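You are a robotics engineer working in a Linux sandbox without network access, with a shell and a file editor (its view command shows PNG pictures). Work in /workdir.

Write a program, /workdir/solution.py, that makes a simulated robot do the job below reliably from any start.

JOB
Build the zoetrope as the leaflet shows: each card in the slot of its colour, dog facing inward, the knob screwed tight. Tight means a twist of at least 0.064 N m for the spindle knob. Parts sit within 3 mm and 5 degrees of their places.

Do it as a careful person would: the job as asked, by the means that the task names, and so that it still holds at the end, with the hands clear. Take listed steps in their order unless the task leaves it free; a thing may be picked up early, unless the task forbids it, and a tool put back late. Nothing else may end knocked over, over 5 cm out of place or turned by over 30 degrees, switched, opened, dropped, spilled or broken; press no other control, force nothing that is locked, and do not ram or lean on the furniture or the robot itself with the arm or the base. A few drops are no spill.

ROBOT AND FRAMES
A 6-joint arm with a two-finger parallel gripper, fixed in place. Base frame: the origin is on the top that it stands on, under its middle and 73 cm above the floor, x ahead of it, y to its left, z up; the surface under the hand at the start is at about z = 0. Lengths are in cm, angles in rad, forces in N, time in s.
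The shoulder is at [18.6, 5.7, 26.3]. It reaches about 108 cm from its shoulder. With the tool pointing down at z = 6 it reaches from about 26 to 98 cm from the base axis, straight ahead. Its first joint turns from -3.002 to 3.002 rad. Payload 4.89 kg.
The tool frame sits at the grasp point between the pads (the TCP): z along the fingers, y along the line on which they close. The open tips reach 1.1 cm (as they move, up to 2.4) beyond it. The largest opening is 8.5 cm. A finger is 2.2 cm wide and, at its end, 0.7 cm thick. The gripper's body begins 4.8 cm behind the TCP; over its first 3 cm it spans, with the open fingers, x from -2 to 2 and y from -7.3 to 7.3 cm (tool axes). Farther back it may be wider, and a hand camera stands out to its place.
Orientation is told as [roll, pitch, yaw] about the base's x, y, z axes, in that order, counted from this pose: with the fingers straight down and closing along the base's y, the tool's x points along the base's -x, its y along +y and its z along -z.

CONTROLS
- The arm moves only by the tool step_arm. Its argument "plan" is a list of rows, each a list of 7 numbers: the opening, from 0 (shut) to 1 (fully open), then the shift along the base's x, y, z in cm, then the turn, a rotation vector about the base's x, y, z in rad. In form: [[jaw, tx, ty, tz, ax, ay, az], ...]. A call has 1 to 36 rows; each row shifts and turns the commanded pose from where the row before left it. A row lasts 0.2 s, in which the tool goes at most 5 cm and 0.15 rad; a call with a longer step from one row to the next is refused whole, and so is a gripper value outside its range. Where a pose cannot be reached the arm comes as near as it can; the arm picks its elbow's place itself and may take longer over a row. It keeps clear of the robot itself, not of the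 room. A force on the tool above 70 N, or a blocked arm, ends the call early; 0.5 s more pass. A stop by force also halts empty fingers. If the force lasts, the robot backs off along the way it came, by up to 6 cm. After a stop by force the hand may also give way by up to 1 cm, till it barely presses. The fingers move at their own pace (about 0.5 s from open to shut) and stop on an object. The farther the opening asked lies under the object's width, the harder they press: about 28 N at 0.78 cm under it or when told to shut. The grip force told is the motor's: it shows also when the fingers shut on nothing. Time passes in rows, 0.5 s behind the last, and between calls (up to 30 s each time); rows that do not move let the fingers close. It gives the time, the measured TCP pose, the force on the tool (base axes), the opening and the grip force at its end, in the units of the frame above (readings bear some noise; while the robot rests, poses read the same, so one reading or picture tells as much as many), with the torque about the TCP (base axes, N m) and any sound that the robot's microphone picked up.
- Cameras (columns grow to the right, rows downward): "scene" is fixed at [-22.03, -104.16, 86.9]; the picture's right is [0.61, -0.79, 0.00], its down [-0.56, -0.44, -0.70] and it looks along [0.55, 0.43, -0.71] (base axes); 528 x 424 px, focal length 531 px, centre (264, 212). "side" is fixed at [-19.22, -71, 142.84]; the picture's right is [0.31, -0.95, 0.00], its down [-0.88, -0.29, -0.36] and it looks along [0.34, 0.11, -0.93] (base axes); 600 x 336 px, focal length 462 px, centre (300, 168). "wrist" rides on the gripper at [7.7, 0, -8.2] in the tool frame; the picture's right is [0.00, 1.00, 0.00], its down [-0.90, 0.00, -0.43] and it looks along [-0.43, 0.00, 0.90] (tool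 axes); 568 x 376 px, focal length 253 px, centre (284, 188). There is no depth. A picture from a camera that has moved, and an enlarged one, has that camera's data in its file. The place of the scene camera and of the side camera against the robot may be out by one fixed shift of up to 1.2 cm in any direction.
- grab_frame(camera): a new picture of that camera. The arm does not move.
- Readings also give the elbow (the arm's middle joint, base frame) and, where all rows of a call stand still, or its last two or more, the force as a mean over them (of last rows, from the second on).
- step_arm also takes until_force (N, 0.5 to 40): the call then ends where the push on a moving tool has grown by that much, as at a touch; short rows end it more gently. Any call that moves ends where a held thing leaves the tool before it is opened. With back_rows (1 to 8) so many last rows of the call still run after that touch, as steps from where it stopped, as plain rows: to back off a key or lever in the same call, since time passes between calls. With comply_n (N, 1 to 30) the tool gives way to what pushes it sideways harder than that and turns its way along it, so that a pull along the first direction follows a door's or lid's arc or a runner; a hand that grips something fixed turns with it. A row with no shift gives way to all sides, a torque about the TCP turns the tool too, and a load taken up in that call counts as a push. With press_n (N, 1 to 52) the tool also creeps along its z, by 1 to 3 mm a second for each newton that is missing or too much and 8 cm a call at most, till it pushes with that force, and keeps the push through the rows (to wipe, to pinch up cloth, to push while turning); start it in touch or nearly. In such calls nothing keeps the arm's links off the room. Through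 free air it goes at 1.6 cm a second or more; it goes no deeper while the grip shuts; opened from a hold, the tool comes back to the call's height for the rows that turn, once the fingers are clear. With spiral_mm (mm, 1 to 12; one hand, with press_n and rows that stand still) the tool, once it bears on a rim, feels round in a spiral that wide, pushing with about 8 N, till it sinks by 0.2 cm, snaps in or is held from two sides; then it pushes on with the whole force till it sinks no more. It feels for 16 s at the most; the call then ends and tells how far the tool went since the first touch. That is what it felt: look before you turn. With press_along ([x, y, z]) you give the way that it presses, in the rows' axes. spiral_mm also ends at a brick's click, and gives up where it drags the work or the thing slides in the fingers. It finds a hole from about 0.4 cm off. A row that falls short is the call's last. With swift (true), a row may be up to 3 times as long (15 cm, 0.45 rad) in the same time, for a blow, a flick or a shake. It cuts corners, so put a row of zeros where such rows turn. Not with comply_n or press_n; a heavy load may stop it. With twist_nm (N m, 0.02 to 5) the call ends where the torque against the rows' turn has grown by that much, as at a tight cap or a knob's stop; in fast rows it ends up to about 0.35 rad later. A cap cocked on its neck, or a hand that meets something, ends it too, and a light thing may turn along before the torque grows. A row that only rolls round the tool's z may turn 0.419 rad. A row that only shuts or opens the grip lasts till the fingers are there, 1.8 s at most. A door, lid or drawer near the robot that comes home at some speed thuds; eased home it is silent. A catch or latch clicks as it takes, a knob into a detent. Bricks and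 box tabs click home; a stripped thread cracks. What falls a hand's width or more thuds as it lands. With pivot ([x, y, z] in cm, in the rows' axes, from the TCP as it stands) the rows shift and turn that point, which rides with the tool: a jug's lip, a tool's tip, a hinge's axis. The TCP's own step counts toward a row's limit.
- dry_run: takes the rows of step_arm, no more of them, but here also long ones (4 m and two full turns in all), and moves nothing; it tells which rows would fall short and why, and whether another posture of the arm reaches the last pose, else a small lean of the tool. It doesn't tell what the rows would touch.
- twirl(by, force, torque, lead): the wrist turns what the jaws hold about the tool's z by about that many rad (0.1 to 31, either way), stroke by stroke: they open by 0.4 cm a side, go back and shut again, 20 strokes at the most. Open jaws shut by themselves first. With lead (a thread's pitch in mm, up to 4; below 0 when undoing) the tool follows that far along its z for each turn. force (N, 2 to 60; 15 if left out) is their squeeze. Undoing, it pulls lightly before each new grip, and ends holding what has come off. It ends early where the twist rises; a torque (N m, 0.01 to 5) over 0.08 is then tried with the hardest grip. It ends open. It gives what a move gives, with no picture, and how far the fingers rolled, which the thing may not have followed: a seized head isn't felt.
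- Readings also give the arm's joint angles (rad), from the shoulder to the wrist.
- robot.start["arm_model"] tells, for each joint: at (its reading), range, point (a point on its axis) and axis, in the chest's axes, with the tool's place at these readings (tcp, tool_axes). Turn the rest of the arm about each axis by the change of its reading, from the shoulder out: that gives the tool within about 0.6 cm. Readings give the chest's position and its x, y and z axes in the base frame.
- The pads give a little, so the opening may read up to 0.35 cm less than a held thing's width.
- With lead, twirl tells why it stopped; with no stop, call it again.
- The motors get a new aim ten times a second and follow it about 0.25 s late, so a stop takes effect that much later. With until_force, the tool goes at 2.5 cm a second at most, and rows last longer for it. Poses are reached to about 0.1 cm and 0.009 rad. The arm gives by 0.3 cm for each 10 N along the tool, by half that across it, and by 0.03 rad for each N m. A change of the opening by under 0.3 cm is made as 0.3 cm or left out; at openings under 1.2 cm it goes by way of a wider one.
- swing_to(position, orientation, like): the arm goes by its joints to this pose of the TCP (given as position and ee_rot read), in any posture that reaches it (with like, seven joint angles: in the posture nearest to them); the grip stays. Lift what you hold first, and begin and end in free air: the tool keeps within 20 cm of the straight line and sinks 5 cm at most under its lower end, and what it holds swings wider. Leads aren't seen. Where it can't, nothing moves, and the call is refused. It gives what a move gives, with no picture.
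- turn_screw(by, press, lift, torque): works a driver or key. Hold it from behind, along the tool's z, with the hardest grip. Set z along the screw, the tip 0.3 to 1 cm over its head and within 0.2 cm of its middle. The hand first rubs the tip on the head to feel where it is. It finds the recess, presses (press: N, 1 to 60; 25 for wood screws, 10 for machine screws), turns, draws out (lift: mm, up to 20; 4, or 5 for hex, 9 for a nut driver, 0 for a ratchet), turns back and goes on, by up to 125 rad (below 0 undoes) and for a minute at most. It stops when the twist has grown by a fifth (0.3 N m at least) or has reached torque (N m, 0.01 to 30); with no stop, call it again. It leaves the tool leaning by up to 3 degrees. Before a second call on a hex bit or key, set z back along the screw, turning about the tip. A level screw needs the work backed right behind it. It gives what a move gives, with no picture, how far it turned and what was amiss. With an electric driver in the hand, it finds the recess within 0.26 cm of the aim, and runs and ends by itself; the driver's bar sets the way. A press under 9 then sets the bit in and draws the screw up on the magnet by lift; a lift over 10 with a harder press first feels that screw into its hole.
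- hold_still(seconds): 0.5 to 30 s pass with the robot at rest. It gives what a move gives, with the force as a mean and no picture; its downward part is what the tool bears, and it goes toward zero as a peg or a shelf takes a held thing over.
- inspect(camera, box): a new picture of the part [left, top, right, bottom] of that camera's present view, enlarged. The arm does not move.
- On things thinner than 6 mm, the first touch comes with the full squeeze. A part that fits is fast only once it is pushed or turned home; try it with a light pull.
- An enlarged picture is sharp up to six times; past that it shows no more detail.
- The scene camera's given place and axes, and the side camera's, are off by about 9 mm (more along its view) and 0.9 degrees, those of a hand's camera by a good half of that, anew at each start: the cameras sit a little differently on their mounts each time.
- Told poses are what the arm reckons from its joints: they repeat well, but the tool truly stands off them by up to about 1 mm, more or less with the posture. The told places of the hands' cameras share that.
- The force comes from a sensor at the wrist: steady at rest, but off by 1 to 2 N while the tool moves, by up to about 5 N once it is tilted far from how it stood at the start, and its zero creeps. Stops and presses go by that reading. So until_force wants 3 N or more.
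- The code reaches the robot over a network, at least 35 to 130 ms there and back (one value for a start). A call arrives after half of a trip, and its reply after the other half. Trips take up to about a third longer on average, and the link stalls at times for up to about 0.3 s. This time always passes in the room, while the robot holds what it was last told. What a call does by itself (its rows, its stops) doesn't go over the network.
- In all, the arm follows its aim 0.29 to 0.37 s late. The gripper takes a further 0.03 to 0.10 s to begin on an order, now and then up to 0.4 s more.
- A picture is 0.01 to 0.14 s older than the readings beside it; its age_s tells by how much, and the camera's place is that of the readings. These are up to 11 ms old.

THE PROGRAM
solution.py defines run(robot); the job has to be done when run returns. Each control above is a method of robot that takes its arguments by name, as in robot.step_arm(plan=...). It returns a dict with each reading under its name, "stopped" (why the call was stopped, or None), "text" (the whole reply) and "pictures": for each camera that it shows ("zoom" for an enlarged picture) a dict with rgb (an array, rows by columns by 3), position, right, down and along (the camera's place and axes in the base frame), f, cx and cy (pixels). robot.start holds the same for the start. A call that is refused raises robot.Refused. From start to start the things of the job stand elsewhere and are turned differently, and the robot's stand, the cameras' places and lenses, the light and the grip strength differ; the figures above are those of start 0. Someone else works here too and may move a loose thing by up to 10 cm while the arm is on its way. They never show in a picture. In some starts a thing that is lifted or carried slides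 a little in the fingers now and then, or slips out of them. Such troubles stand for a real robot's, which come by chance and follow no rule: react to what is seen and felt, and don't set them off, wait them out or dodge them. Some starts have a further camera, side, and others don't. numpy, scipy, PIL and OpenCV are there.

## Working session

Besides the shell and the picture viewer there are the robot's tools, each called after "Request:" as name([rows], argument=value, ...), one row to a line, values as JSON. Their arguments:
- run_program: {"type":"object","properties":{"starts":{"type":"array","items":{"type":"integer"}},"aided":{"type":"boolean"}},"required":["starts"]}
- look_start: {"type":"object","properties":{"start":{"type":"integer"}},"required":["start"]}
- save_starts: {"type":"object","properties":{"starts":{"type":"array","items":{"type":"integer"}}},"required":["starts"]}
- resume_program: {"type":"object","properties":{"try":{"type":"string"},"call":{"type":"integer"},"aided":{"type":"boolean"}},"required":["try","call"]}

Start 0 reads:
time_s: 0.0
position: [39.59, -41.7, 27.15]
ee_rot: [-0.002, 0.0, 0.002]
wrist_force: [0.0, 0.0, 0.0]
torque: [0.0, 0.0, 0.0]
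width: 8.52
finger_force: 0.1
joint angles: [-1.147, 0.154, 0.0, 1.864, 2.019, 1.571, -1.147]
elbow: [9.31, -5.59, 68.3]
chest position: [0.01, -0.02, 26.31]
chest axes: [[1.0, 0.0004, 0.0], [-0.0004, 1.0, 0.0], [0.0, 0.0, 1.0]]
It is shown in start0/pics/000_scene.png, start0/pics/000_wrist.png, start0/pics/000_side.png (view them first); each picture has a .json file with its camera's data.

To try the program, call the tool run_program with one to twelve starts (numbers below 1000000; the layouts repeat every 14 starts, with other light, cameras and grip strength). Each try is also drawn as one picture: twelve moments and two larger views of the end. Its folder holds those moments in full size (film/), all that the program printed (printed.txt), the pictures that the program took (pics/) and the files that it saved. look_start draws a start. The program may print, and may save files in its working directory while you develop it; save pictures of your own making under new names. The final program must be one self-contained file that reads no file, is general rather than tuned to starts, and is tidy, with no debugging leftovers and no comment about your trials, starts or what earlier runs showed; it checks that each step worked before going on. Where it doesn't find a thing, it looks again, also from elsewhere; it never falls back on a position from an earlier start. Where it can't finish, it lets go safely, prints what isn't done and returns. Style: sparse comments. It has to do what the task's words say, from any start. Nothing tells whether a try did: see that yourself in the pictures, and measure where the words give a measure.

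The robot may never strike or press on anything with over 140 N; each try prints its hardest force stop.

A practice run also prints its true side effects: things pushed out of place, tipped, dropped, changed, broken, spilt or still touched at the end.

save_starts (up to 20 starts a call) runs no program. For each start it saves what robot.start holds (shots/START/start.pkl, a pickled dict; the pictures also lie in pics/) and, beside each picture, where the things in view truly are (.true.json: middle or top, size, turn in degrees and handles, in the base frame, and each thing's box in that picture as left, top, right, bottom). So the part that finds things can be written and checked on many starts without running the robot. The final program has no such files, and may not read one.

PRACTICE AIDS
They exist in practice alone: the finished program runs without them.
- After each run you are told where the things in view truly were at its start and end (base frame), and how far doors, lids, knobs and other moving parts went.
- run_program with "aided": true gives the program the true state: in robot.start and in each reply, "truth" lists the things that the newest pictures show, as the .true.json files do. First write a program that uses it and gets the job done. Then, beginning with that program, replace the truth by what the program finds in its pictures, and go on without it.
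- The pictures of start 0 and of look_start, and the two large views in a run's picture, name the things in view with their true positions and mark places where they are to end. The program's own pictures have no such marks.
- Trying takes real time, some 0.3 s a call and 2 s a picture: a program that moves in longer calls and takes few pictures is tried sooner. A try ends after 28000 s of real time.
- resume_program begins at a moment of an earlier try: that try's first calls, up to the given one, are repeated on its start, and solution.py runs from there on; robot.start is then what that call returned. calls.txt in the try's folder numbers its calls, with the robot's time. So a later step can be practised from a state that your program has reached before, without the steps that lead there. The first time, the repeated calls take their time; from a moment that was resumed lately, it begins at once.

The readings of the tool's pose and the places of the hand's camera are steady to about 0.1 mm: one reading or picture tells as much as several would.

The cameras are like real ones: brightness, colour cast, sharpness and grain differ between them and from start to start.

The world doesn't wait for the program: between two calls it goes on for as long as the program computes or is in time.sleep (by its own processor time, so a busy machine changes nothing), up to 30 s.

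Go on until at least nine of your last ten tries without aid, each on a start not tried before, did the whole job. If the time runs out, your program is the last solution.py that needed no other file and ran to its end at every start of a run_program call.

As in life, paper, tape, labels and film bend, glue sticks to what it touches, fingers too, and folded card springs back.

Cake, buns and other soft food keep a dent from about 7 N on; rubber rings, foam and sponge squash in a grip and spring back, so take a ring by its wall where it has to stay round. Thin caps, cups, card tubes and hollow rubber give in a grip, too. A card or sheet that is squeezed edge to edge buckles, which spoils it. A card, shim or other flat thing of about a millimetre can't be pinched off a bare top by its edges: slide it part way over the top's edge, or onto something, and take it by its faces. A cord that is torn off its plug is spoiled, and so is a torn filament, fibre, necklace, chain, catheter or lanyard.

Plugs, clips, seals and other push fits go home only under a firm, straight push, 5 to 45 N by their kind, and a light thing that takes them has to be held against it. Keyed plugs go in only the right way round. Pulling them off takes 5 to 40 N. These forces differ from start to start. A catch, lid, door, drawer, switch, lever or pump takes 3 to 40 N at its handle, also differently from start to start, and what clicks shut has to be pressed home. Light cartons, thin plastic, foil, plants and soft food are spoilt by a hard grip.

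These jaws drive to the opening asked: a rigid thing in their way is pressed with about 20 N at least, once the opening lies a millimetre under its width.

```bash
cd /workdir; ls -laR . | head -50; cat start0/pics/*.json; nproc; free -g; python3 -c "import cv2, scipy, numpy, sys; print(cv2.__version__, scipy.__version__, numpy.__version__, sys.version)"
```

```text
.:
total 16
drwxr-xr-x  4 agent agent 4096 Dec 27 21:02 .
drwxr-xr-x 22 root  root  4096 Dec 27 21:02 ..
drwxr-xr-x  2 agent agent 4096 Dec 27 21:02 pics
drwxr-xr-x  3 agent agent 4096 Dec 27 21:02 start0

./pics:
total 8
drwxr-xr-x 2 agent agent 4096 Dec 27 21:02 .
drwxr-xr-x 4 agent agent 4096 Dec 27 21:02 ..

./start0:
total 12
drwxr-xr-x 3 agent agent 4096 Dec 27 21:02 .
drwxr-xr-x 4 agent agent 4096 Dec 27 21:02 ..
drwxr-xr-x 2 agent agent 4096 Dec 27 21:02 pics

./start0/pics:
total 952
drwxr-xr-x 2 agent agent   4096 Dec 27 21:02 .
drwxr-xr-x 3 agent agent   4096 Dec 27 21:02 ..
-rw-r--r-- 1 agent agent    197 Jan  1  1970 000_scene.json
-rw-r--r-- 1 agent agent 331176 Jan  1  1970 000_scene.png
-rw-r--r-- 1 agent agent    197 Jan  1  1970 000_side.json
-rw-r--r-- 1 agent agent 316803 Jan  1  1970 000_side.png
-rw-r--r-- 1 agent agent    193 Jan  1  1970 000_wrist.json
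-rw-r--r-- 1 agent agent 299436 Jan  1  1970 000_wrist.png
{"position": [-22.03, -104.16, 86.9], "right": [0.6139, -0.7894, 0.0], "down": [-0.5636, -0.4383, -0.7002], "along": [0.5528, 0.4298, -0.7139], "f": 531.2, "cx": 264.0, "cy": 212.0, "age_s": 0.074}{"position": [-19.22, -71.0, 142.84], "right": [0.3145, -0.9493, 0.0], "down": [-0.8848, -0.2931, -0.3623], "along": [0.3439, 0.1139, -0.9321], "f": 461.6, "cx": 300.0, "cy": 168.0, "age_s": 0.101}{"position": [31.97, -41.86, 35.26], "right": [-0.0018, 1.0, 0.0011], "down": [0.9022, 0.0012, 0.4312], "along": [0.4312, 0.0017, -0.9022], "f": 253.1, "cx": 284.0, "cy": 188.0, "age_s": 0.023}2
               total        used        free      shared  buff/cache   available
Mem:               3           0           3           0           0           3
Swap:              0           0           0
4.12.0 1.16.1 2.3.5 3.13.15 (main, Aug  5 2026, 12:25:43) [GCC 15.3.0]
```

View /workdir/start0/pics/000_scene.png

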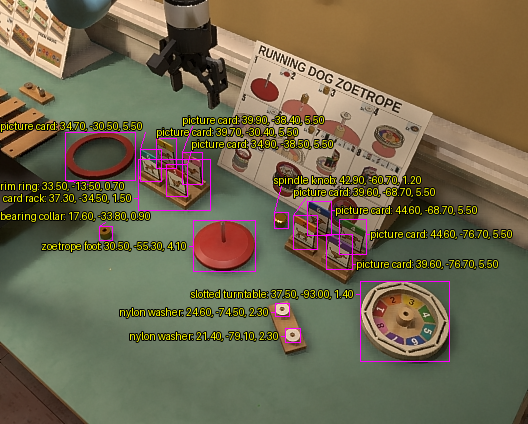

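View /workdir/start0/pics/000_wrist.png

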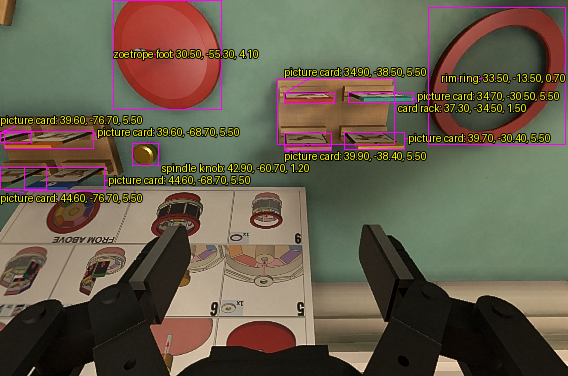

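View /workdir/start0/pics/000_side.png

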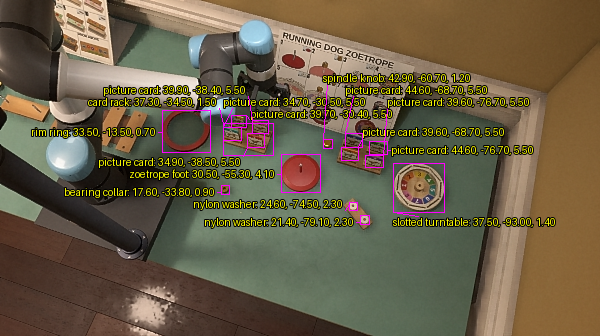

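Request:
save_starts(starts=[0,1,2,3,4,5,6,7,8,9,10,11,12,13])

```text
shots/0: start.pkl, pics/000_scene.true.json, pics/000_wrist.true.json, pics/000_side.true.json
shots/1: start.pkl, pics/000_scene.true.json, pics/000_wrist.true.json, pics/000_side.true.json
shots/2: start.pkl, pics/000_scene.true.json, pics/000_wrist.true.json, pics/000_side.true.json
shots/3: start.pkl, pics/000_scene.true.json, pics/000_wrist.true.json, pics/000_side.true.json
shots/4: start.pkl, pics/000_scene.true.json, pics/000_wrist.true.json, pics/000_side.true.json
shots/5: start.pkl, pics/000_scene.true.json, pics/000_wrist.true.json, pics/000_side.true.json
shots/6: start.pkl, pics/000_scene.true.json, pics/000_wrist.true.json, pics/000_side.true.json
shots/7: start.pkl, pics/000_scene.true.json, pics/000_wrist.true.json, pics/000_side.true.json
shots/8: start.pkl, pics/000_scene.true.json, pics/000_wrist.true.json, pics/000_side.true.json
shots/9: start.pkl, pics/000_scene.true.json, pics/000_wrist.true.json, pics/000_side.true.json
shots/10: start.pkl, pics/000_scene.true.json, pics/000_wrist.true.json, pics/000_side.true.json
shots/11: start.pkl, pics/000_scene.true.json, pics/000_wrist.true.json, pics/000_side.true.json
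shots/12: start.pkl, pics/000_scene.true.json, pics/000_wrist.true.json, pics/000_side.true.json
shots/13: start.pkl, pics/000_scene.true.json, pics/000_wrist.true.json, pics/000_side.true.json
```

```bash
cd /workdir; ls -R shots | head -40; cat shots/0/pics/*scene*.true.json
```

```text
shots:
0
1
10
11
12
13
2
3
4
5
6
7
8
9

shots/0:
pics
start.pkl

shots/0/pics:
000_scene.json
000_scene.png
000_scene.true.json
000_side.json
000_side.png
000_side.true.json
000_wrist.json
000_wrist.png
000_wrist.true.json

shots/1:
pics
start.pkl

shots/1/pics:
000_scene.json
000_scene.png
000_scene.true.json
000_side.json
{"time_s": 0.0, "things": [{"name": "zoetrope foot", "centre": [30.5, -55.3, 4.1], "size": [12.8, 12.8, 8.2], "yaw": 112.0, "tilt": 0, "foot_top_z": [0.0, 8.2], "box": [193, 220, 255, 271]}, {"name": "picture card", "centre": [34.9, -38.5, 5.5], "size": [5.0, 0.3, 7.8], "yaw": -89.0, "tilt": 0, "foot_top_z": [1.6, 9.4], "box": [166, 164, 187, 196]}, {"name": "picture card", "centre": [39.6, -68.7, 5.5], "size": [5.0, 0.3, 7.8], "yaw": -90.0, "tilt": 0, "foot_top_z": [1.6, 9.4], "box": [293, 215, 317, 249]}, {"name": "picture card", "centre": [39.7, -30.4, 5.5], "size": [5.0, 0.3, 7.8], "yaw": -89.0, "tilt": 0, "foot_top_z": [1.6, 9.4], "box": [156, 138, 176, 168]}, {"name": "picture card", "centre": [44.6, -76.7, 5.5], "size": [5.0, 0.3, 7.8], "yaw": -90.0, "tilt": 0, "foot_top_z": [1.6, 9.4], "box": [339, 219, 366, 254]}, {"name": "picture card", "centre": [34.7, -30.5, 5.5], "size": [5.0, 0.3, 7.8], "yaw": -89.0, "tilt": 0, "foot_top_z": [1.6, 9.4], "box": [140, 149, 161, 181]}, {"name": "picture card", "centre": [44.6, -68.7, 5.5], "size": [5.0, 0.3, 7.8], "yaw": -90.0, "tilt": 0, "foot_top_z": [1.6, 9.4], "box": [307, 201, 331, 235]}, {"name": "picture card", "centre":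 [39.6, -76.7, 5.5], "size": [5.0, 0.3, 7.8], "yaw": -90.0, "tilt": 0, "foot_top_z": [1.6, 9.4], "box": [326, 234, 352, 269]}, {"name": "picture card", "centre": [39.9, -38.4, 5.5], "size": [5.0, 0.3, 7.8], "yaw": -89.0, "tilt": 0, "foot_top_z": [1.6, 9.4], "box": [182, 152, 202, 184]}, {"name": "slotted turntable", "centre": [37.5, -93.0, 1.4], "size": [15.8, 15.8, 2.8], "yaw": 8.0, "tilt": 0, "foot_top_z": [0.0, 2.8], "box": [360, 281, 449, 361]}, {"name": "rim ring", "centre": [33.5, -13.5, 0.7], "size": [16.2, 16.2, 1.3], "yaw": 114.0, "tilt": 0, "foot_top_z": [0.0, 1.3], "box": [65, 132, 135, 180]}, {"name": "bearing collar", "centre": [17.6, -33.8, 0.9], "size": [2.4, 2.4, 1.8], "yaw": -31.0, "tilt": 0, "foot_top_z": [0.0, 1.8], "box": [99, 226, 112, 240]}, {"name": "nylon washer", "centre": [24.6, -74.5, 2.3], "size": [2.6, 2.6, 0.3], "yaw": 55.0, "tilt": 0, "foot_top_z": [2.1, 2.4], "box": [275, 303, 289, 316]}, {"name": "nylon washer", "centre": [21.4, -79.1, 2.3], "size": [2.6, 2.6, 0.3], "yaw": 55.0, "tilt": 0, "foot_top_z": [2.1, 2.4], "box": [285, 328, 300, 342]}, {"name": "spindle knob", "centre": [42.9, -60.7, 1.2], "size": [3.0, 3.0, 2.4], "yaw": -108.0, "tilt": 0, "foot_top_z": [0.0, 2.4], "box": [274, 212, 288, 228]}, {"name": "card rack", "centre": [37.3, -34.5, 1.5], "size": [14.8, 8.4, 3.0], "yaw": -89.0, "tilt": 0, "foot_top_z": [0.0, 3.0], "box": [138, 159, 210, 210]}]}
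```

```bash
cd /workdir; cat > show.py <<'E'
import pickle,sys,json,numpy as np,cv2
ims=[]
for s in range(14):
    d=pickle.load(open(f'shots/{s}/start.pkl','rb'))
    print(s,d['position'],d['ee_rot'],{k:(v['rgb'].shape,round(v['f']),np.round(v['position'],1).tolist()) for k,v in d['pictures'].items()})
    ims.append(d)
print({k:v for k,v in ims[0].items() if k!='pictures'})
for cam in ['scene','wrist','side']:
    L=[cv2.resize(d['pictures'][cam]['rgb'],(528,424) if cam=='scene' else (568,376)) for d in ims]
    L+= [L[0]*0]*1
    M=np.vstack([np.hstack(L[i*3:i*3+3]) for i in range(5)])
    cv2.imwrite(f'/tmp/m_{cam}.png',M[...,::-1])
E
python3 show.py
```

```text
0 [39.59, -41.7, 27.15] [-0.002, 0.0, 0.002] {'scene': ((424, 528, 3), 531, [-22.0, -104.2, 86.9]), 'wrist': ((376, 568, 3), 253, [32.0, -41.9, 35.3]), 'side': ((336, 600, 3), 462, [-19.2, -71.0, 142.8])}
1 [43.36, -21.09, 33.54] [-0.002, 0.0, 0.0] {'scene': ((424, 528, 3), 582, [-17.4, 23.0, 73.8]), 'wrist': ((376, 568, 3), 253, [35.8, -21.1, 41.7]), 'side': ((336, 600, 3), 462, [5.6, -50.0, 118.5])}
2 [30.39, -53.37, 33.06] [0.002, 0.0, 0.0] {'scene': ((424, 528, 3), 406, [20.9, 45.3, 91.9]), 'wrist': ((376, 568, 3), 253, [22.6, -53.3, 41.2]), 'side': ((336, 600, 3), 462, [39.7, -41.9, 122.3])}
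3 [21.12, -37.73, 28.58] [-0.002, 0.0, -0.001] {'scene': ((424, 528, 3), 368, [38.3, 14.2, 83.1]), 'wrist': ((376, 568, 3), 253, [13.4, -37.9, 36.7]), 'side': ((336, 600, 3), 451, [1.1, -56.5, 112.4])}
4 [50.13, -33.53, 29.78] [0.0, 0.0, 0.0] {'scene': ((424, 528, 3), 407, [3.6, 52.2, 72.7]), 'wrist': ((376, 568, 3), 253, [42.4, -33.4, 37.9]), 'side': ((336, 600, 3), 462, [37.3, -68.9, 144.9])}
5 [24.14, -40.97, 29.25] [-0.002, 0.0, 0.0] {'scene': ((424, 528, 3), 551, [-30.9, -106.4, 87.5]), 'wrist': ((376, 568, 3), 253, [16.4, -41.1, 37.4]), 'side': ((336, 600, 3), 439, [40.3, -62.0, 112.7])}
6 [38.96, -44.29, 33.43] [0.0, 0.0, 0.002] {'scene': ((424, 528, 3), 396, [-1.5, -110.1, 94.7]), 'wrist': ((376, 568, 3), 253, [31.3, -44.4, 41.6]), 'side': ((336, 600, 3), 409, [-1.0, -52.1, 108.7])}
7 [42.03, -31.04, 31.97] [0.002, 0.0, 0.001] {'scene': ((424, 528, 3), 513, [66.3, -85.2, 99.2]), 'wrist': ((376, 568, 3), 253, [34.5, -31.1, 40.1]), 'side': ((336, 600, 3), 335, [68.1, -4.7, 116.2])}
8 [24.44, -52.77, 33.79] [0.0, 0.0, 0.0] {'scene': ((424, 528, 3), 431, [34.0, 22.2, 69.0]), 'wrist': ((376, 568, 3), 253, [16.8, -52.9, 41.9]), 'side': ((336, 600, 3), 382, [-5.8, -89.8, 109.9])}
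9 [-18.3, -75.39, 26.56] [0.0, 0.0, 0.001] {'scene': ((424, 528, 3), 394, [45.5, -6.5, 84.2]), 'wrist': ((376, 568, 3), 253, [-26.0, -75.2, 34.7]), 'side': ((336, 600, 3), 448, [-5.6, -56.6, 108.2])}
10 [1.05, -46.69, 34.0] [-0.002, 0.0, 0.0] {'scene': ((424, 528, 3), 415, [54.2, 19.9, 71.9]), 'wrist': ((376, 568, 3), 253, [-6.5, -46.8, 42.1]), 'side': ((336, 600, 3), 382, [4.8, -76.0, 107.3])}
11 [-20.11, -74.99, 23.82] [-0.002, 0.002, 0.002] {'scene': ((424, 528, 3), 374, [27.9, 5.5, 92.0]), 'wrist': ((376, 568, 3), 253, [-27.7, -75.0, 32.0]), 'side': ((336, 600, 3), 462, [-10.6, -60.9, 111.1])}
12 [42.01, -43.87, 34.13] [-0.002, 0.0, 0.0] {'scene': ((424, 528, 3), 582, [3.9, 56.9, 121.0]), 'wrist': ((376, 568, 3), 253, [34.4, -43.8, 42.3]), 'side': ((336, 600, 3), 398, [23.4, -34.6, 120.8])}
13 [42.8, -21.1, 29.62] [-0.002, 0.004, 0.005] {'scene': ((424, 528, 3), 569, [61.0, -95.8, 88.1]), 'wrist': ((376, 568, 3), 253, [35.2, -21.0, 37.8]), 'side': ((336, 600, 3), 363, [52.5, -31.2, 115.2])}
{'stopped': None, 'text': 'time_s: 0.0\nposition: [39.59, -41.7, 27.15]\nee_rot: [-0.002, 0.0, 0.002]\nwrist_force: [0.0, 0.0, 0.0]\ntorque: [0.0, 0.0, 0.0]\nwidth: 8.52\nfinger_force: 0.1\njoint angles: [-1.147, 0.154, 0.0, 1.864, 2.019, 1.571, -1.147]\nelbow: [9.31, -5.59, 68.3]\nchest position: [0.01, -0.02, 26.31]\nchest axes: [[1.0, 0.0004, 0.0], [-0.0004, 1.0, 0.0], [0.0, 0.0, 1.0]]', 'time_s': 0.0, 'position': [39.59, -41.7, 27.15], 'ee_rot': [-0.002, 0.0, 0.002], 'wrist_force': [0.0, 0.0, 0.0], 'torque': [0.0, 0.0, 0.0], 'width': 8.52, 'finger_force': 0.1, 'joint angles': [-1.147, 0.154, 0.0, 1.864, 2.019, 1.571, -1.147], 'elbow': [9.31, -5.59, 68.3], 'chest position': [0.01, -0.02, 26.31], 'chest axes': [[1.0, 0.0004, 0.0], [-0.0004, 1.0, 0.0], [0.0, 0.0, 1.0]], 'arm_model':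 {'at': [-1.14581, 0.15341, 0.0, 1.86471, 2.01865, 1.57149, -1.1472], 'range': [[-2.96706, 2.96706], [-1.65806, 1.95477], [0.0, 0.0], [0.03491, 2.86234], [-1.15192, 4.76475], [-2.96706, 2.96706], [-3.05433, 3.05433]], 'point': [[6.0, 0.0, 0.0], [18.57, 5.69, 0.0], [18.57, 5.69, 0.0], [9.31, -5.63, 42.0], [23.89, -37.83, 25.05], [35.46, -32.59, 25.05], [39.57, -41.71, 15.06]], 'axis': [[0.0, 0.0, 1.0], [0.9111, 0.4122, 0.0], [0.0, 0.0, 0.0], [0.9111, 0.4122, 0.0], [-0.9111, -0.4122, 0.0], [-0.4122, 0.9111, -0.0007], [-0.0004, -0.0009, -1.0]], 'slides': [False, False, False, False, False, False, False], 'tcp': [39.57, -41.73, 0.85], 'tool_axes': [[-1.0, -0.0014, 0.0004], [-0.0014, 1.0, -0.0009], [-0.0004, -0.0009, -1.0]]}}
```

View /tmp/m_scene.png

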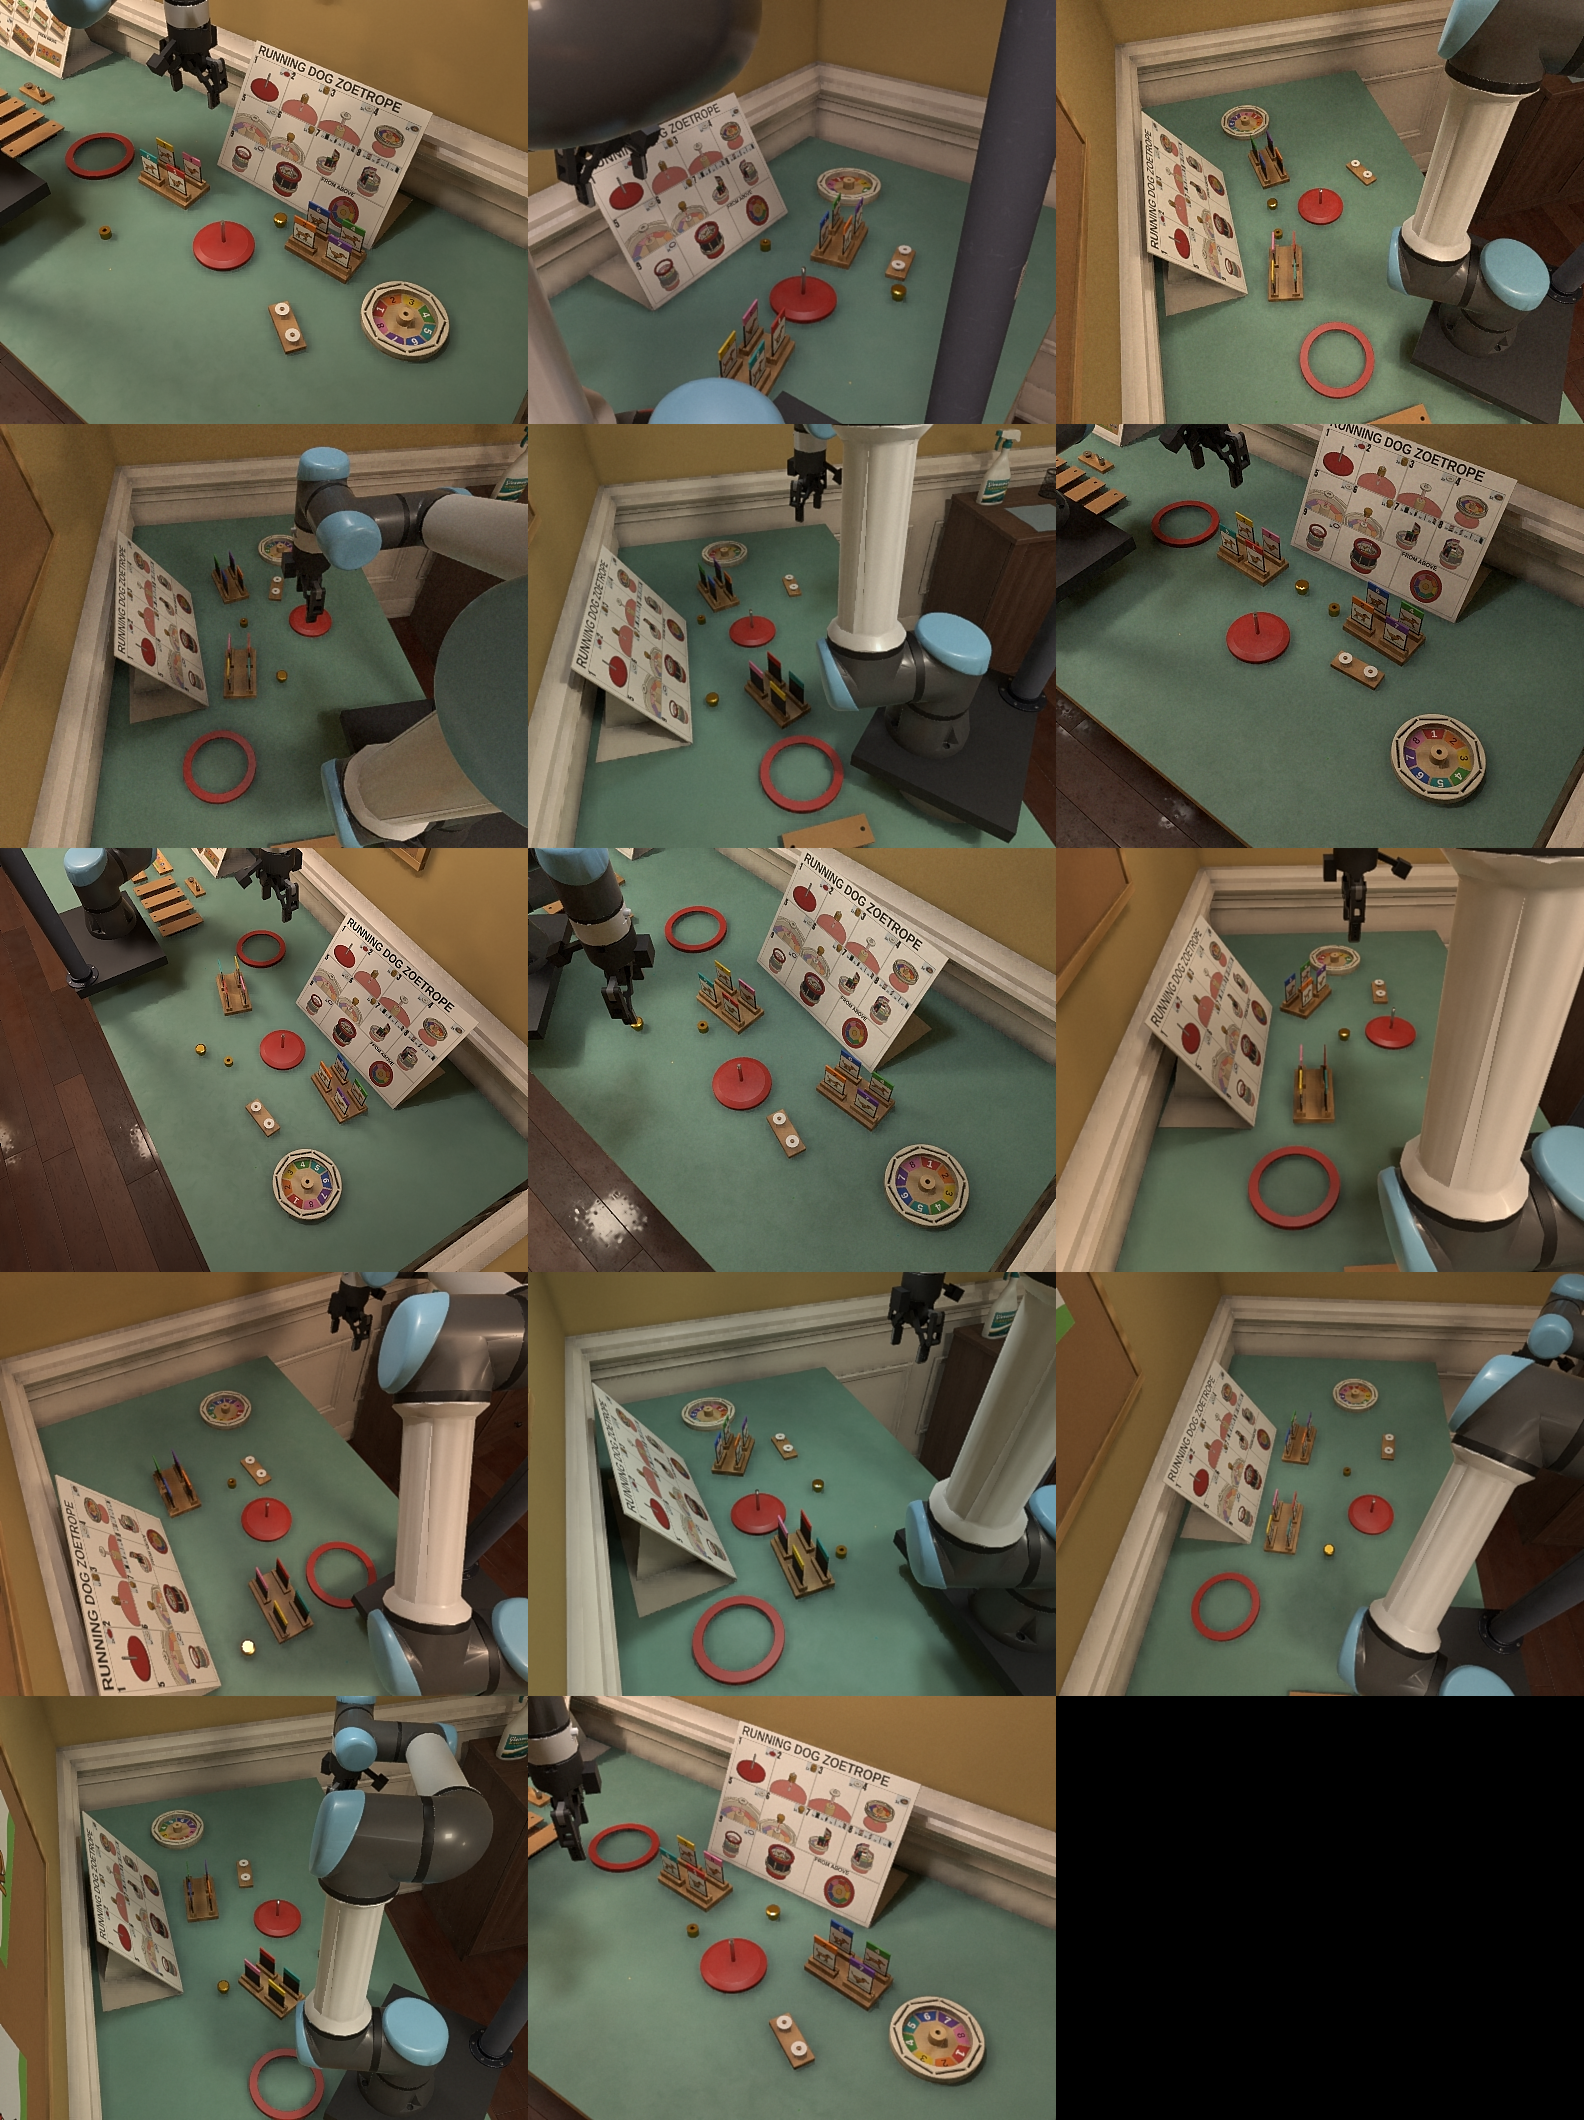

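View /tmp/m_wrist.png

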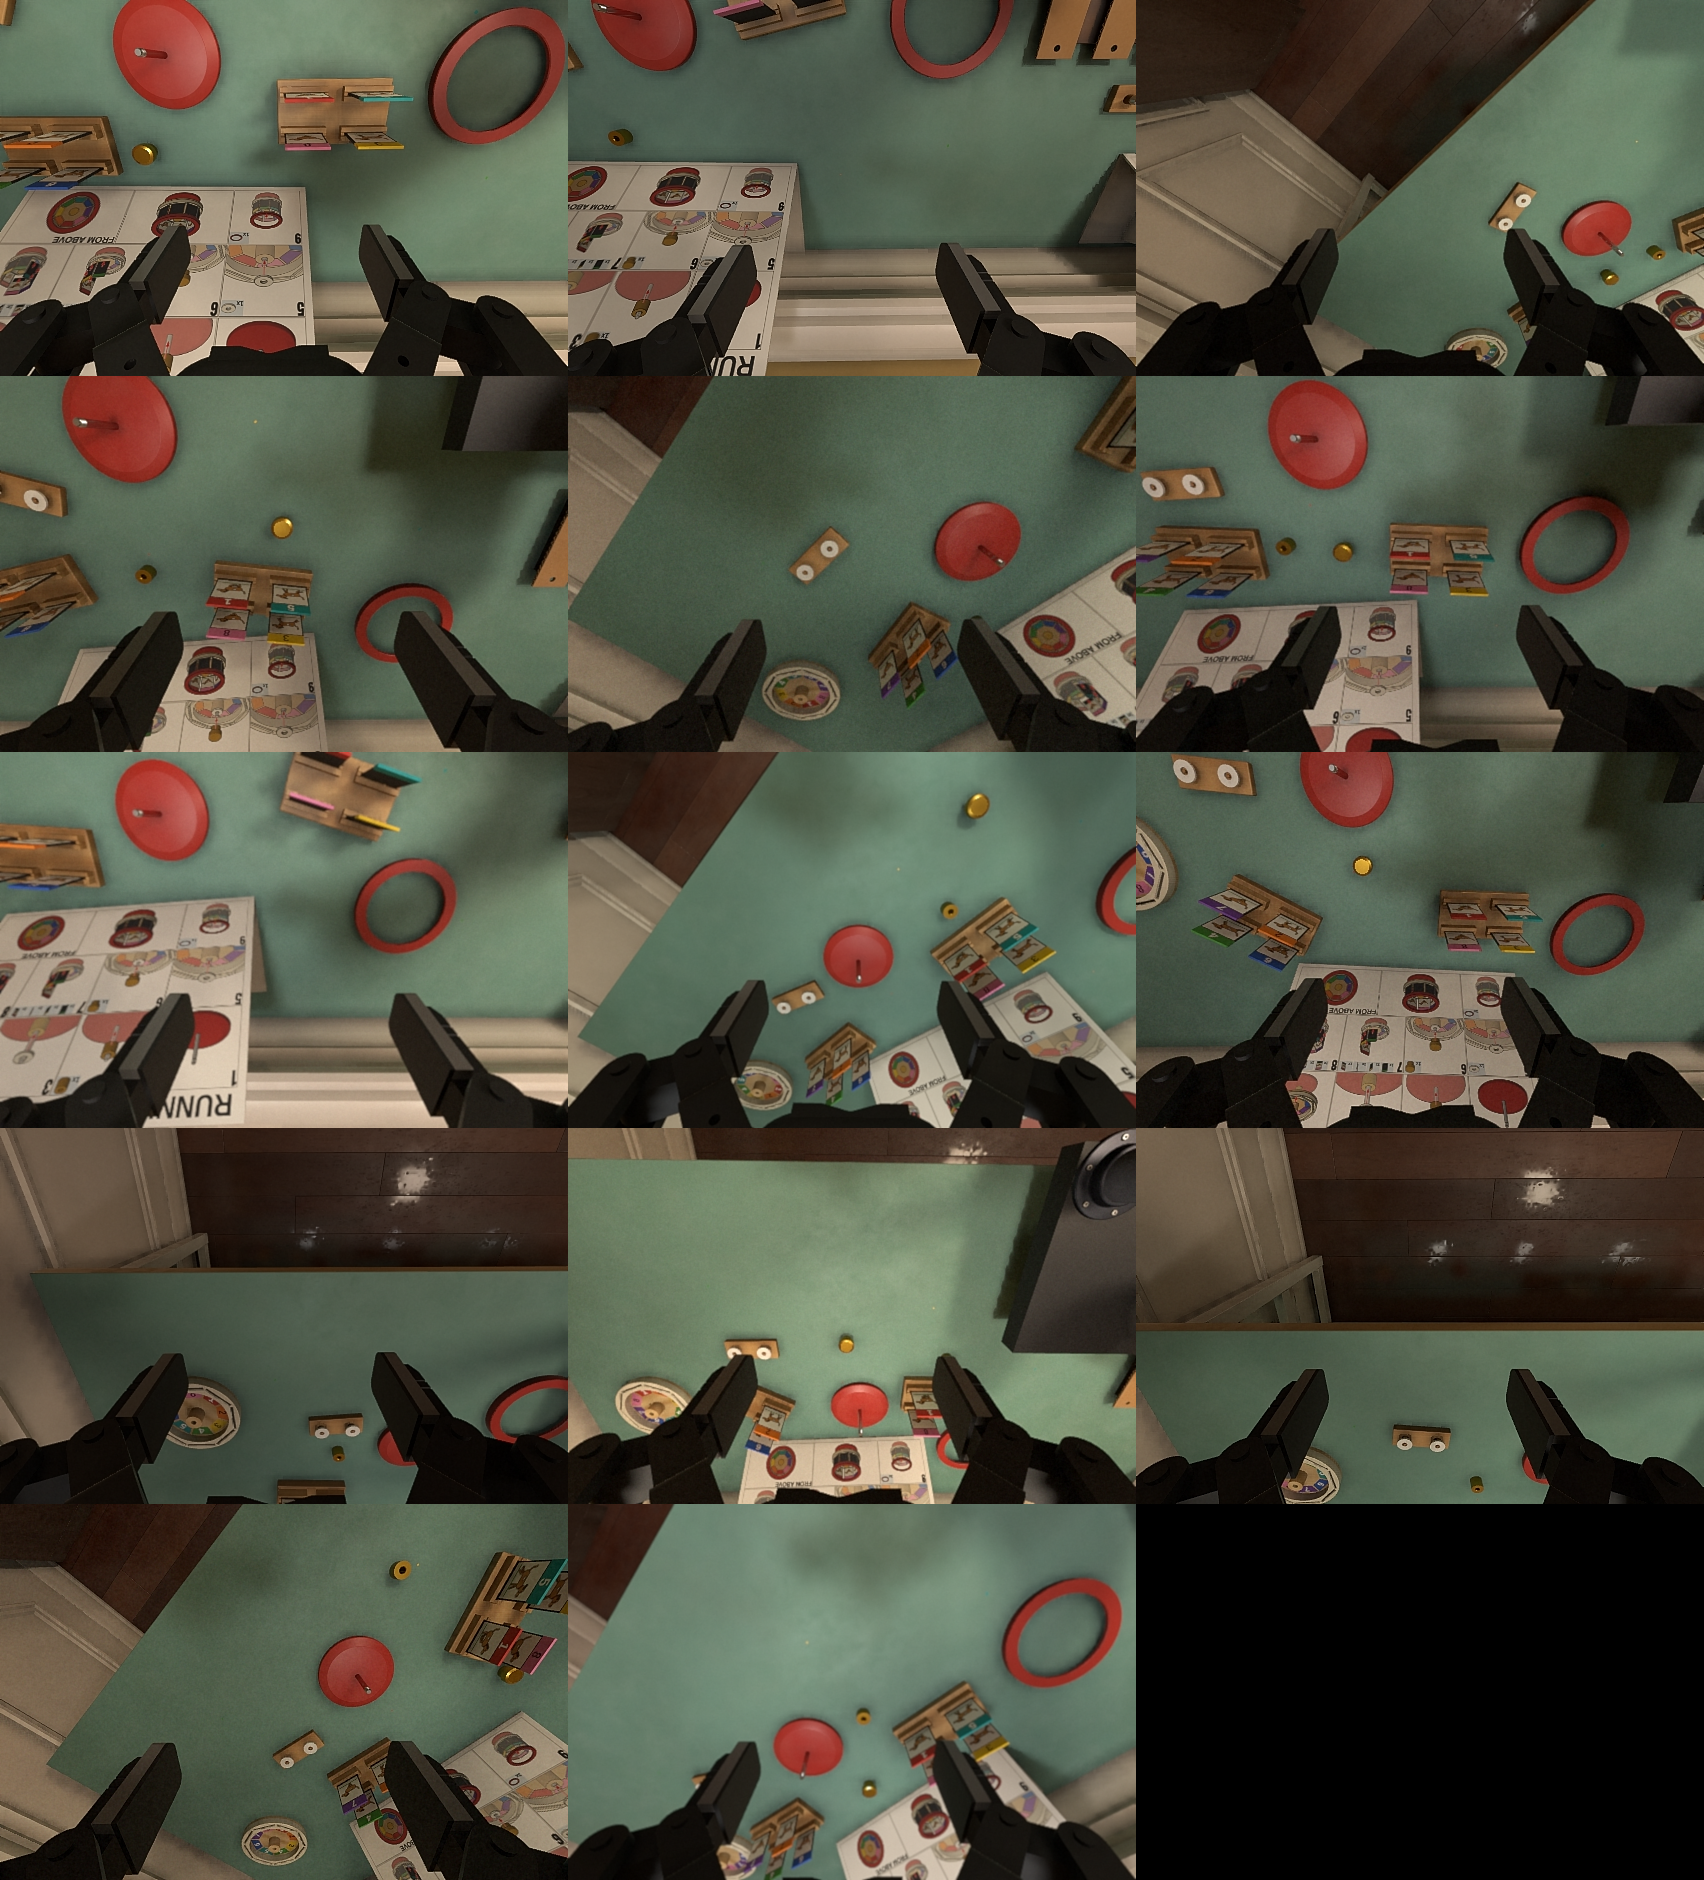

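View /tmp/m_side.png

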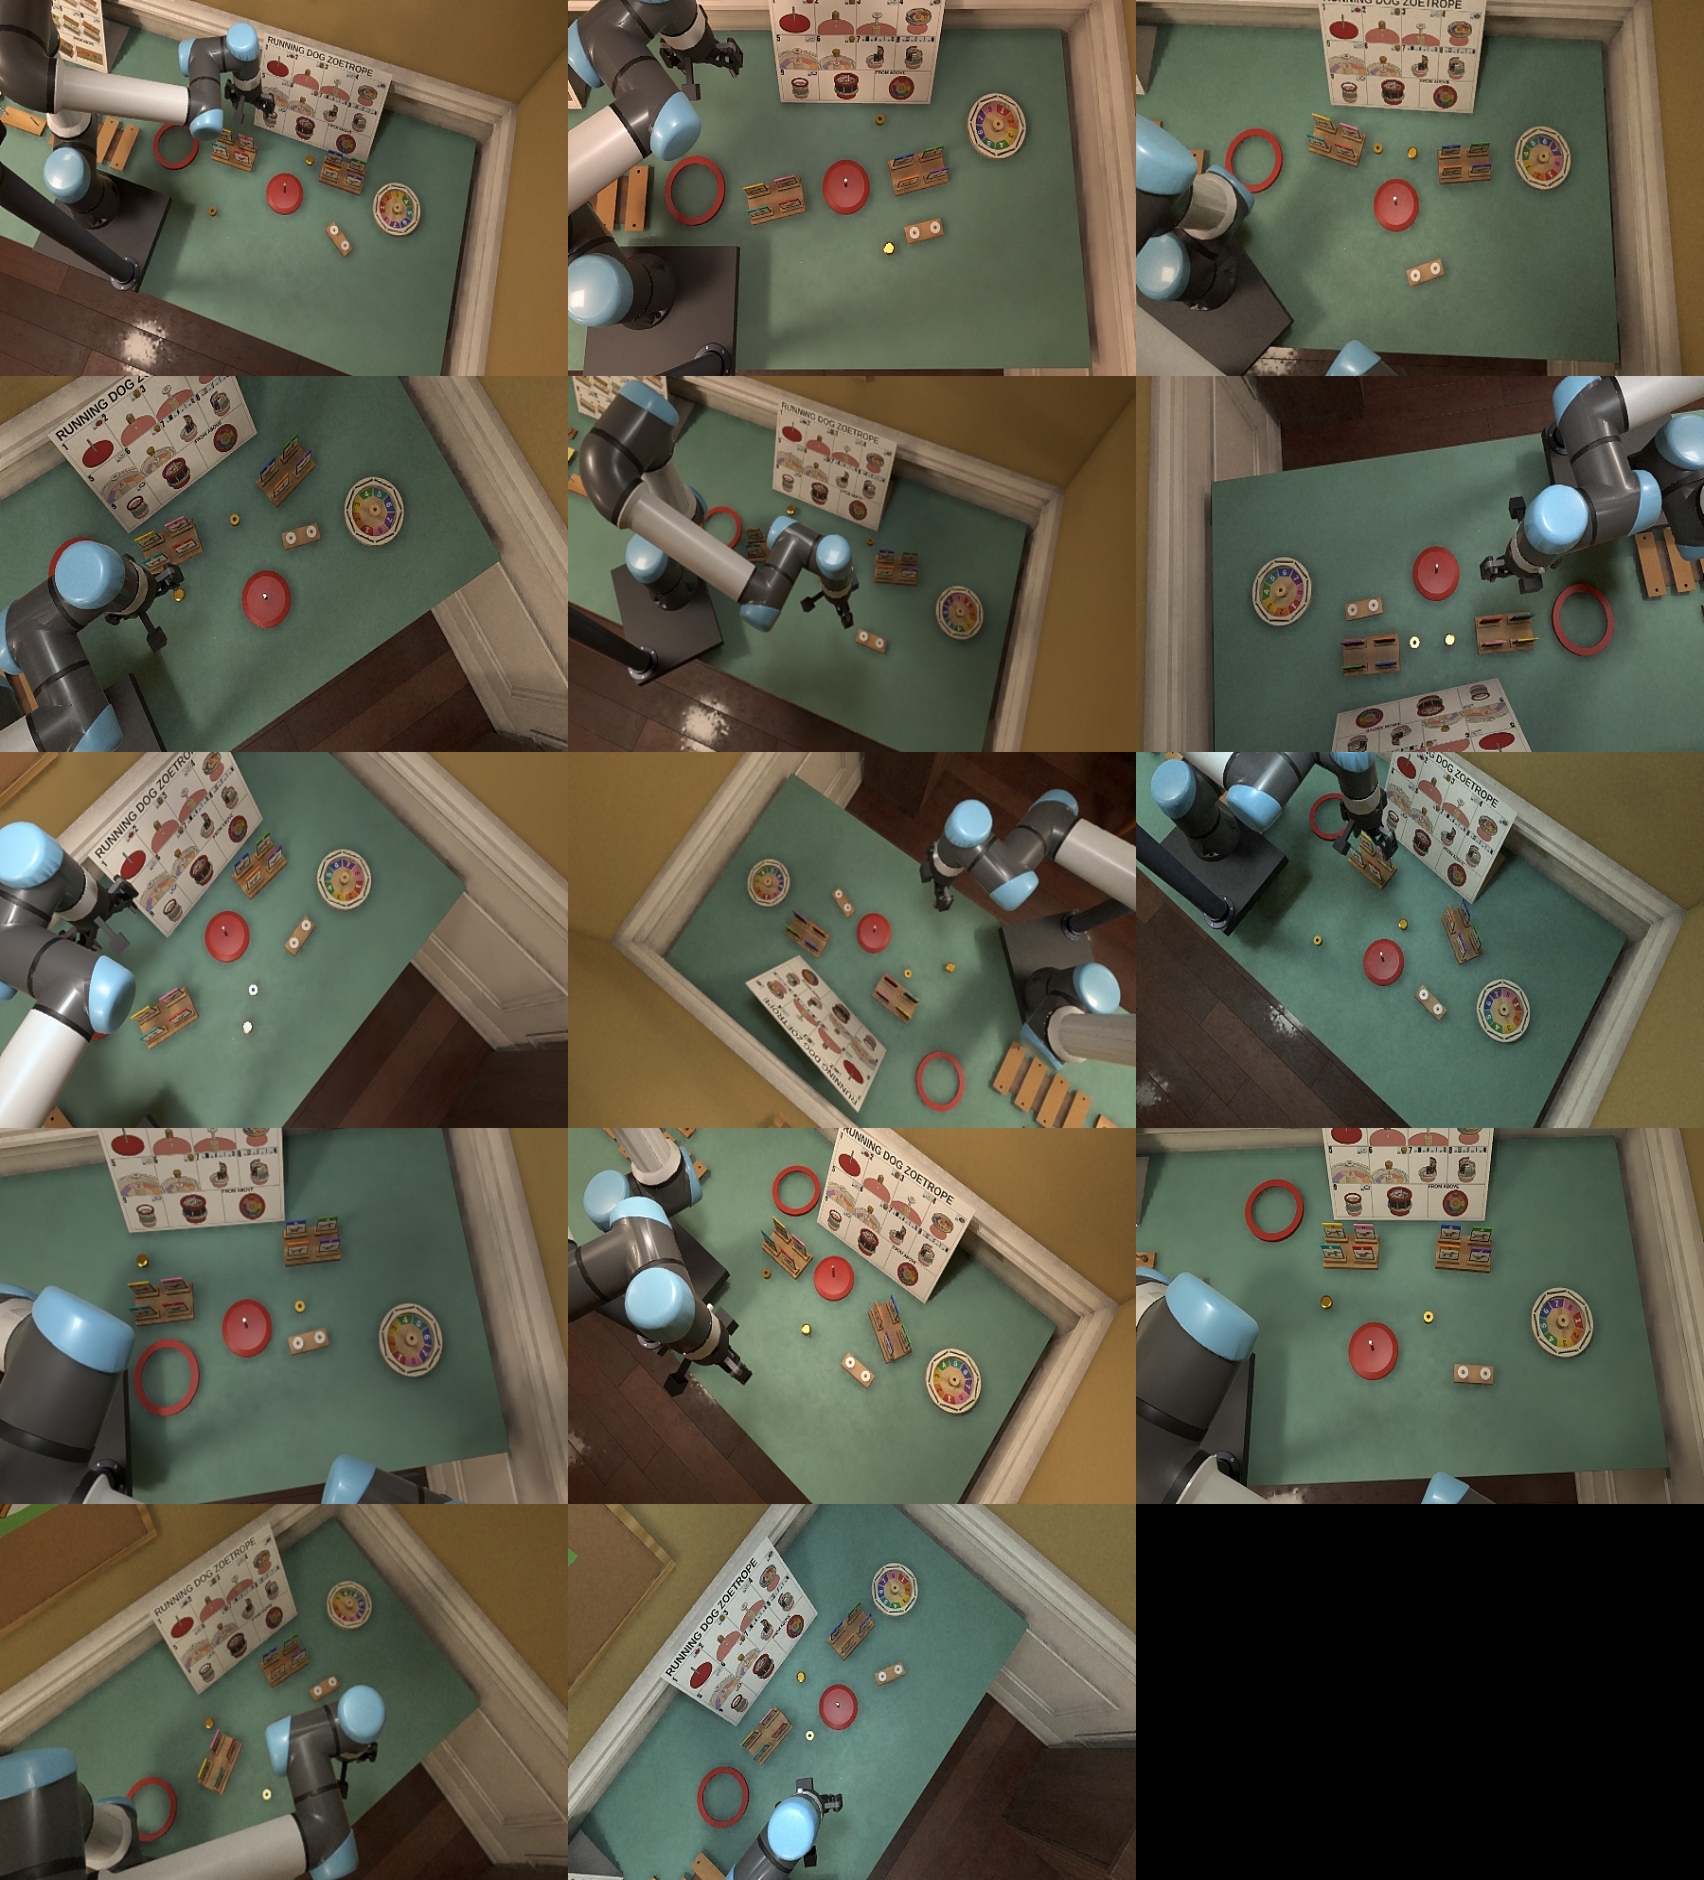

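```bash
cd /workdir; cat > solution.py <<'E'
def run(robot):
    print(robot.start.keys())
    print(robot.start.get('truth'))
    for box in ([215,35,435,250],[235,50,345,140],[325,75,435,165],[220,95,330,185],[310,120,420,210],[215,135,325,225],[300,165,400,245],[355,275,455,365],[130,130,215,215],[280,195,375,285],[265,295,315,360],[185,210,265,275],[60,125,140,185]):
        r=robot.inspect(camera='scene',box=box)
        print({k:(v if k!='pictures' else {a:{c:(d if c!='rgb' else d.shape) for c,d in b.items()} for a,b in v.items()}) for k,v in r.items() if k!='truth'})
E
python3 - <<'E'
import json,glob,numpy as np,pickle
from scipy.spatial.transform import Rotation as R
for s in range(14):
    T={}
    for f in glob.glob(f'/workdir/shots/{s}/pics/*.true.json'):
        for t in json.load(open(f))['things']:
            T[(t['name'],tuple(t['centre']))]=t
    d=pickle.load(open(f'/workdir/shots/{s}/start.pkl','rb'))
    w=d['pictures']['wrist']
    Rt=R.from_euler('xyz',d['ee_rot']).as_matrix()@np.diag([-1,1,-1])
    print(s,'cam',np.round(Rt.T@(np.array(w['position'])-d['position']),1),np.round(Rt.T@w['along'],2), np.round(d['joint angles'],2))
    print('   ',' | '.join(f"{k[0].split()[-1]} {k[1][0]:.0f},{k[1][1]:.0f} {T[k]['yaw']:.0f}" for k in sorted(T) if k[0]!='picture card'), sum(k[0]=='picture card' for k in T))
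E
```

```text
0 cam [ 7.6 -0.2 -8.1] [-0.43  0.    0.9 ] [-1.15  0.15  0.    1.86  2.02  1.57 -1.15]
    collar 18,-34 -31 | rack 37,-34 -89 | washer 21,-79 55 | washer 25,-74 55 | ring 34,-14 114 | turntable 38,-93 8 | knob 43,-61 -108 | foot 30,-55 112 8
1 cam [ 7.6 -0.1 -8.2] [-0.43  0.    0.9 ] [-0.83 -0.17  0.    2.01  1.84  1.57 -0.83]
    collar 46,-58 -47 | rack 26,-29 -78 | washer 19,-66 102 | washer 20,-72 102 | ring 29,-7 178 | turntable 44,-90 -118 | knob 15,-60 -63 | foot 29,-48 -11 8
2 cam [ 7.8  0.1 -8.1] [-0.43 -0.    0.9 ] [-1.37  0.22  0.    1.62  1.84  1.57 -1.37]
    collar 57,-5 -129 | washer 44,-35 154 | washer 49,-38 154 | block 47,-36 -26 | ring 29,17 136 | turntable 90,-39 166 | knob 64,-13 37 | foot 52,-19 -39 8
3 cam [ 7.7 -0.2 -8.1] [-0.43 -0.    0.9 ] [-1.52 -0.18  0.    2.15  1.98  1.57 -1.52]
    collar 33,-59 -113 | rack 36,-41 -97 | washer 20,-75 75 | washer 21,-70 75 | ring 43,-17 55 | turntable 16,-92 37 | knob 25,-38 -55 | foot 13,-57 100 8
4 cam [ 7.7  0.2 -8.1] [-0.43  0.    0.9 ] [-0.89  0.17  0.    1.77  1.94  1.57 -0.89]
    collar 72,-11 -49 | washer 57,-37 135 | washer 61,-41 135 | block 59,-39 -45 | ring 24,16 52 | turntable 89,-44 -74 | knob 50,10 114 | foot 57,-15 -78 8
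5 cam [ 7.8 -0.1 -8.1] [-0.43  0.    0.9 ] [-1.46 -0.08  0.    2.05  1.97  1.57 -1.46]
    collar 31,-63 107 | rack 32,-39 -93 | washer 21,-72 93 | washer 22,-78 93 | ring 32,-18 -143 | turntable 15,-97 -53 | knob 32,-54 -14 | foot 16,-55 -55 8
6 cam [ 7.7 -0.1 -8.1] [-0.43 -0.    0.9 ] [-1.18  0.14  0.    1.71  1.85  1.57 -1.18]
    collar 16,-58 -48 | rack 29,-37 -106 | washer 16,-74 96 | washer 16,-79 96 | ring 45,-25 -87 | turntable 17,-96 114 | knob 11,-51 149 | foot 31,-62 -16 8
7 cam [ 7.5 -0.1 -8.1] [-0.43 -0.    0.9 ] [-1.   -0.03  0.    1.93  1.9   1.57 -1.  ]
    collar 48,-15 -8 | rack 54,-9 -46 | washer 65,-40 116 | washer 67,-45 116 | ring 44,17 167 | turntable 93,-54 -22 | knob 33,-14 13 | foot 57,-30 54 8
8 cam [ 7.6 -0.1 -8.1] [-0.43  0.    0.9 ] [-1.48  0.15  0.    1.68  1.84  1.57 -1.48]
    collar 4,-42 28 | rack 32,-41 -92 | washer 11,-83 85 | washer 12,-78 85 | ring 36,-20 9 | turntable 23,-99 -124 | knob 24,-61 88 | foot 12,-62 -109 8
9 cam [ 7.7  0.2 -8.1] [-0.43  0.    0.9 ] [-2.05  0.76  0.    0.97  1.73  1.57 -2.05]
    collar 22,-64 163 | washer 13,-63 95 | washer 14,-68 95 | block 14,-65 -85 | ring 11,-29 3 | turntable 10,-91 47 | knob 37,-25 -60 | foot 19,-50 157 8
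10 cam [ 7.5 -0.1 -8.1] [-0.43  0.    0.9 ] [-1.97 -0.07  0.    1.91  1.84  1.57 -1.96]
    collar 23,-27 13 | washer 21,-63 92 | washer 21,-68 92 | block 21,-66 -88 | ring 49,-17 87 | turntable 37,-89 113 | knob 19,-47 -45 | foot 36,-44 175 8
11 cam [ 7.6 -0.  -8.1] [-0.43 -0.    0.9 ] [-2.08  0.78  0.    1.01  1.79  1.57 -2.08]
    collar 23,-64 -110 | washer 10,-78 85 | washer 10,-72 85 | block 10,-75 -95 | ring 52,-22 -132 | turntable 21,-98 -175 | knob 28,-37 -151 | foot 16,-50 99 8
12 cam [ 7.6  0.1 -8.1] [-0.43  0.    0.9 ] [-1.12  0.17  0.    1.66  1.83  1.57 -1.12]
    collar 35,-27 -1 | washer 65,-39 127 | washer 69,-43 127 | block 67,-41 -53 | ring 26,8 -79 | turntable 94,-46 64 | knob 51,-5 123 | foot 51,-31 -49 8
13 cam [ 7.6  0.2 -8.1] [-0.43 -0.    0.9 ] [-0.84 -0.14  0.    2.09  1.95  1.57 -0.84]
    collar 58,-19 -140 | rack 59,-5 -50 | washer 71,-44 105 | washer 73,-50 105 | ring 44,10 -41 | turntable 96,-51 -137 | knob 74,-17 41 | foot 64,-29 -179 8
```

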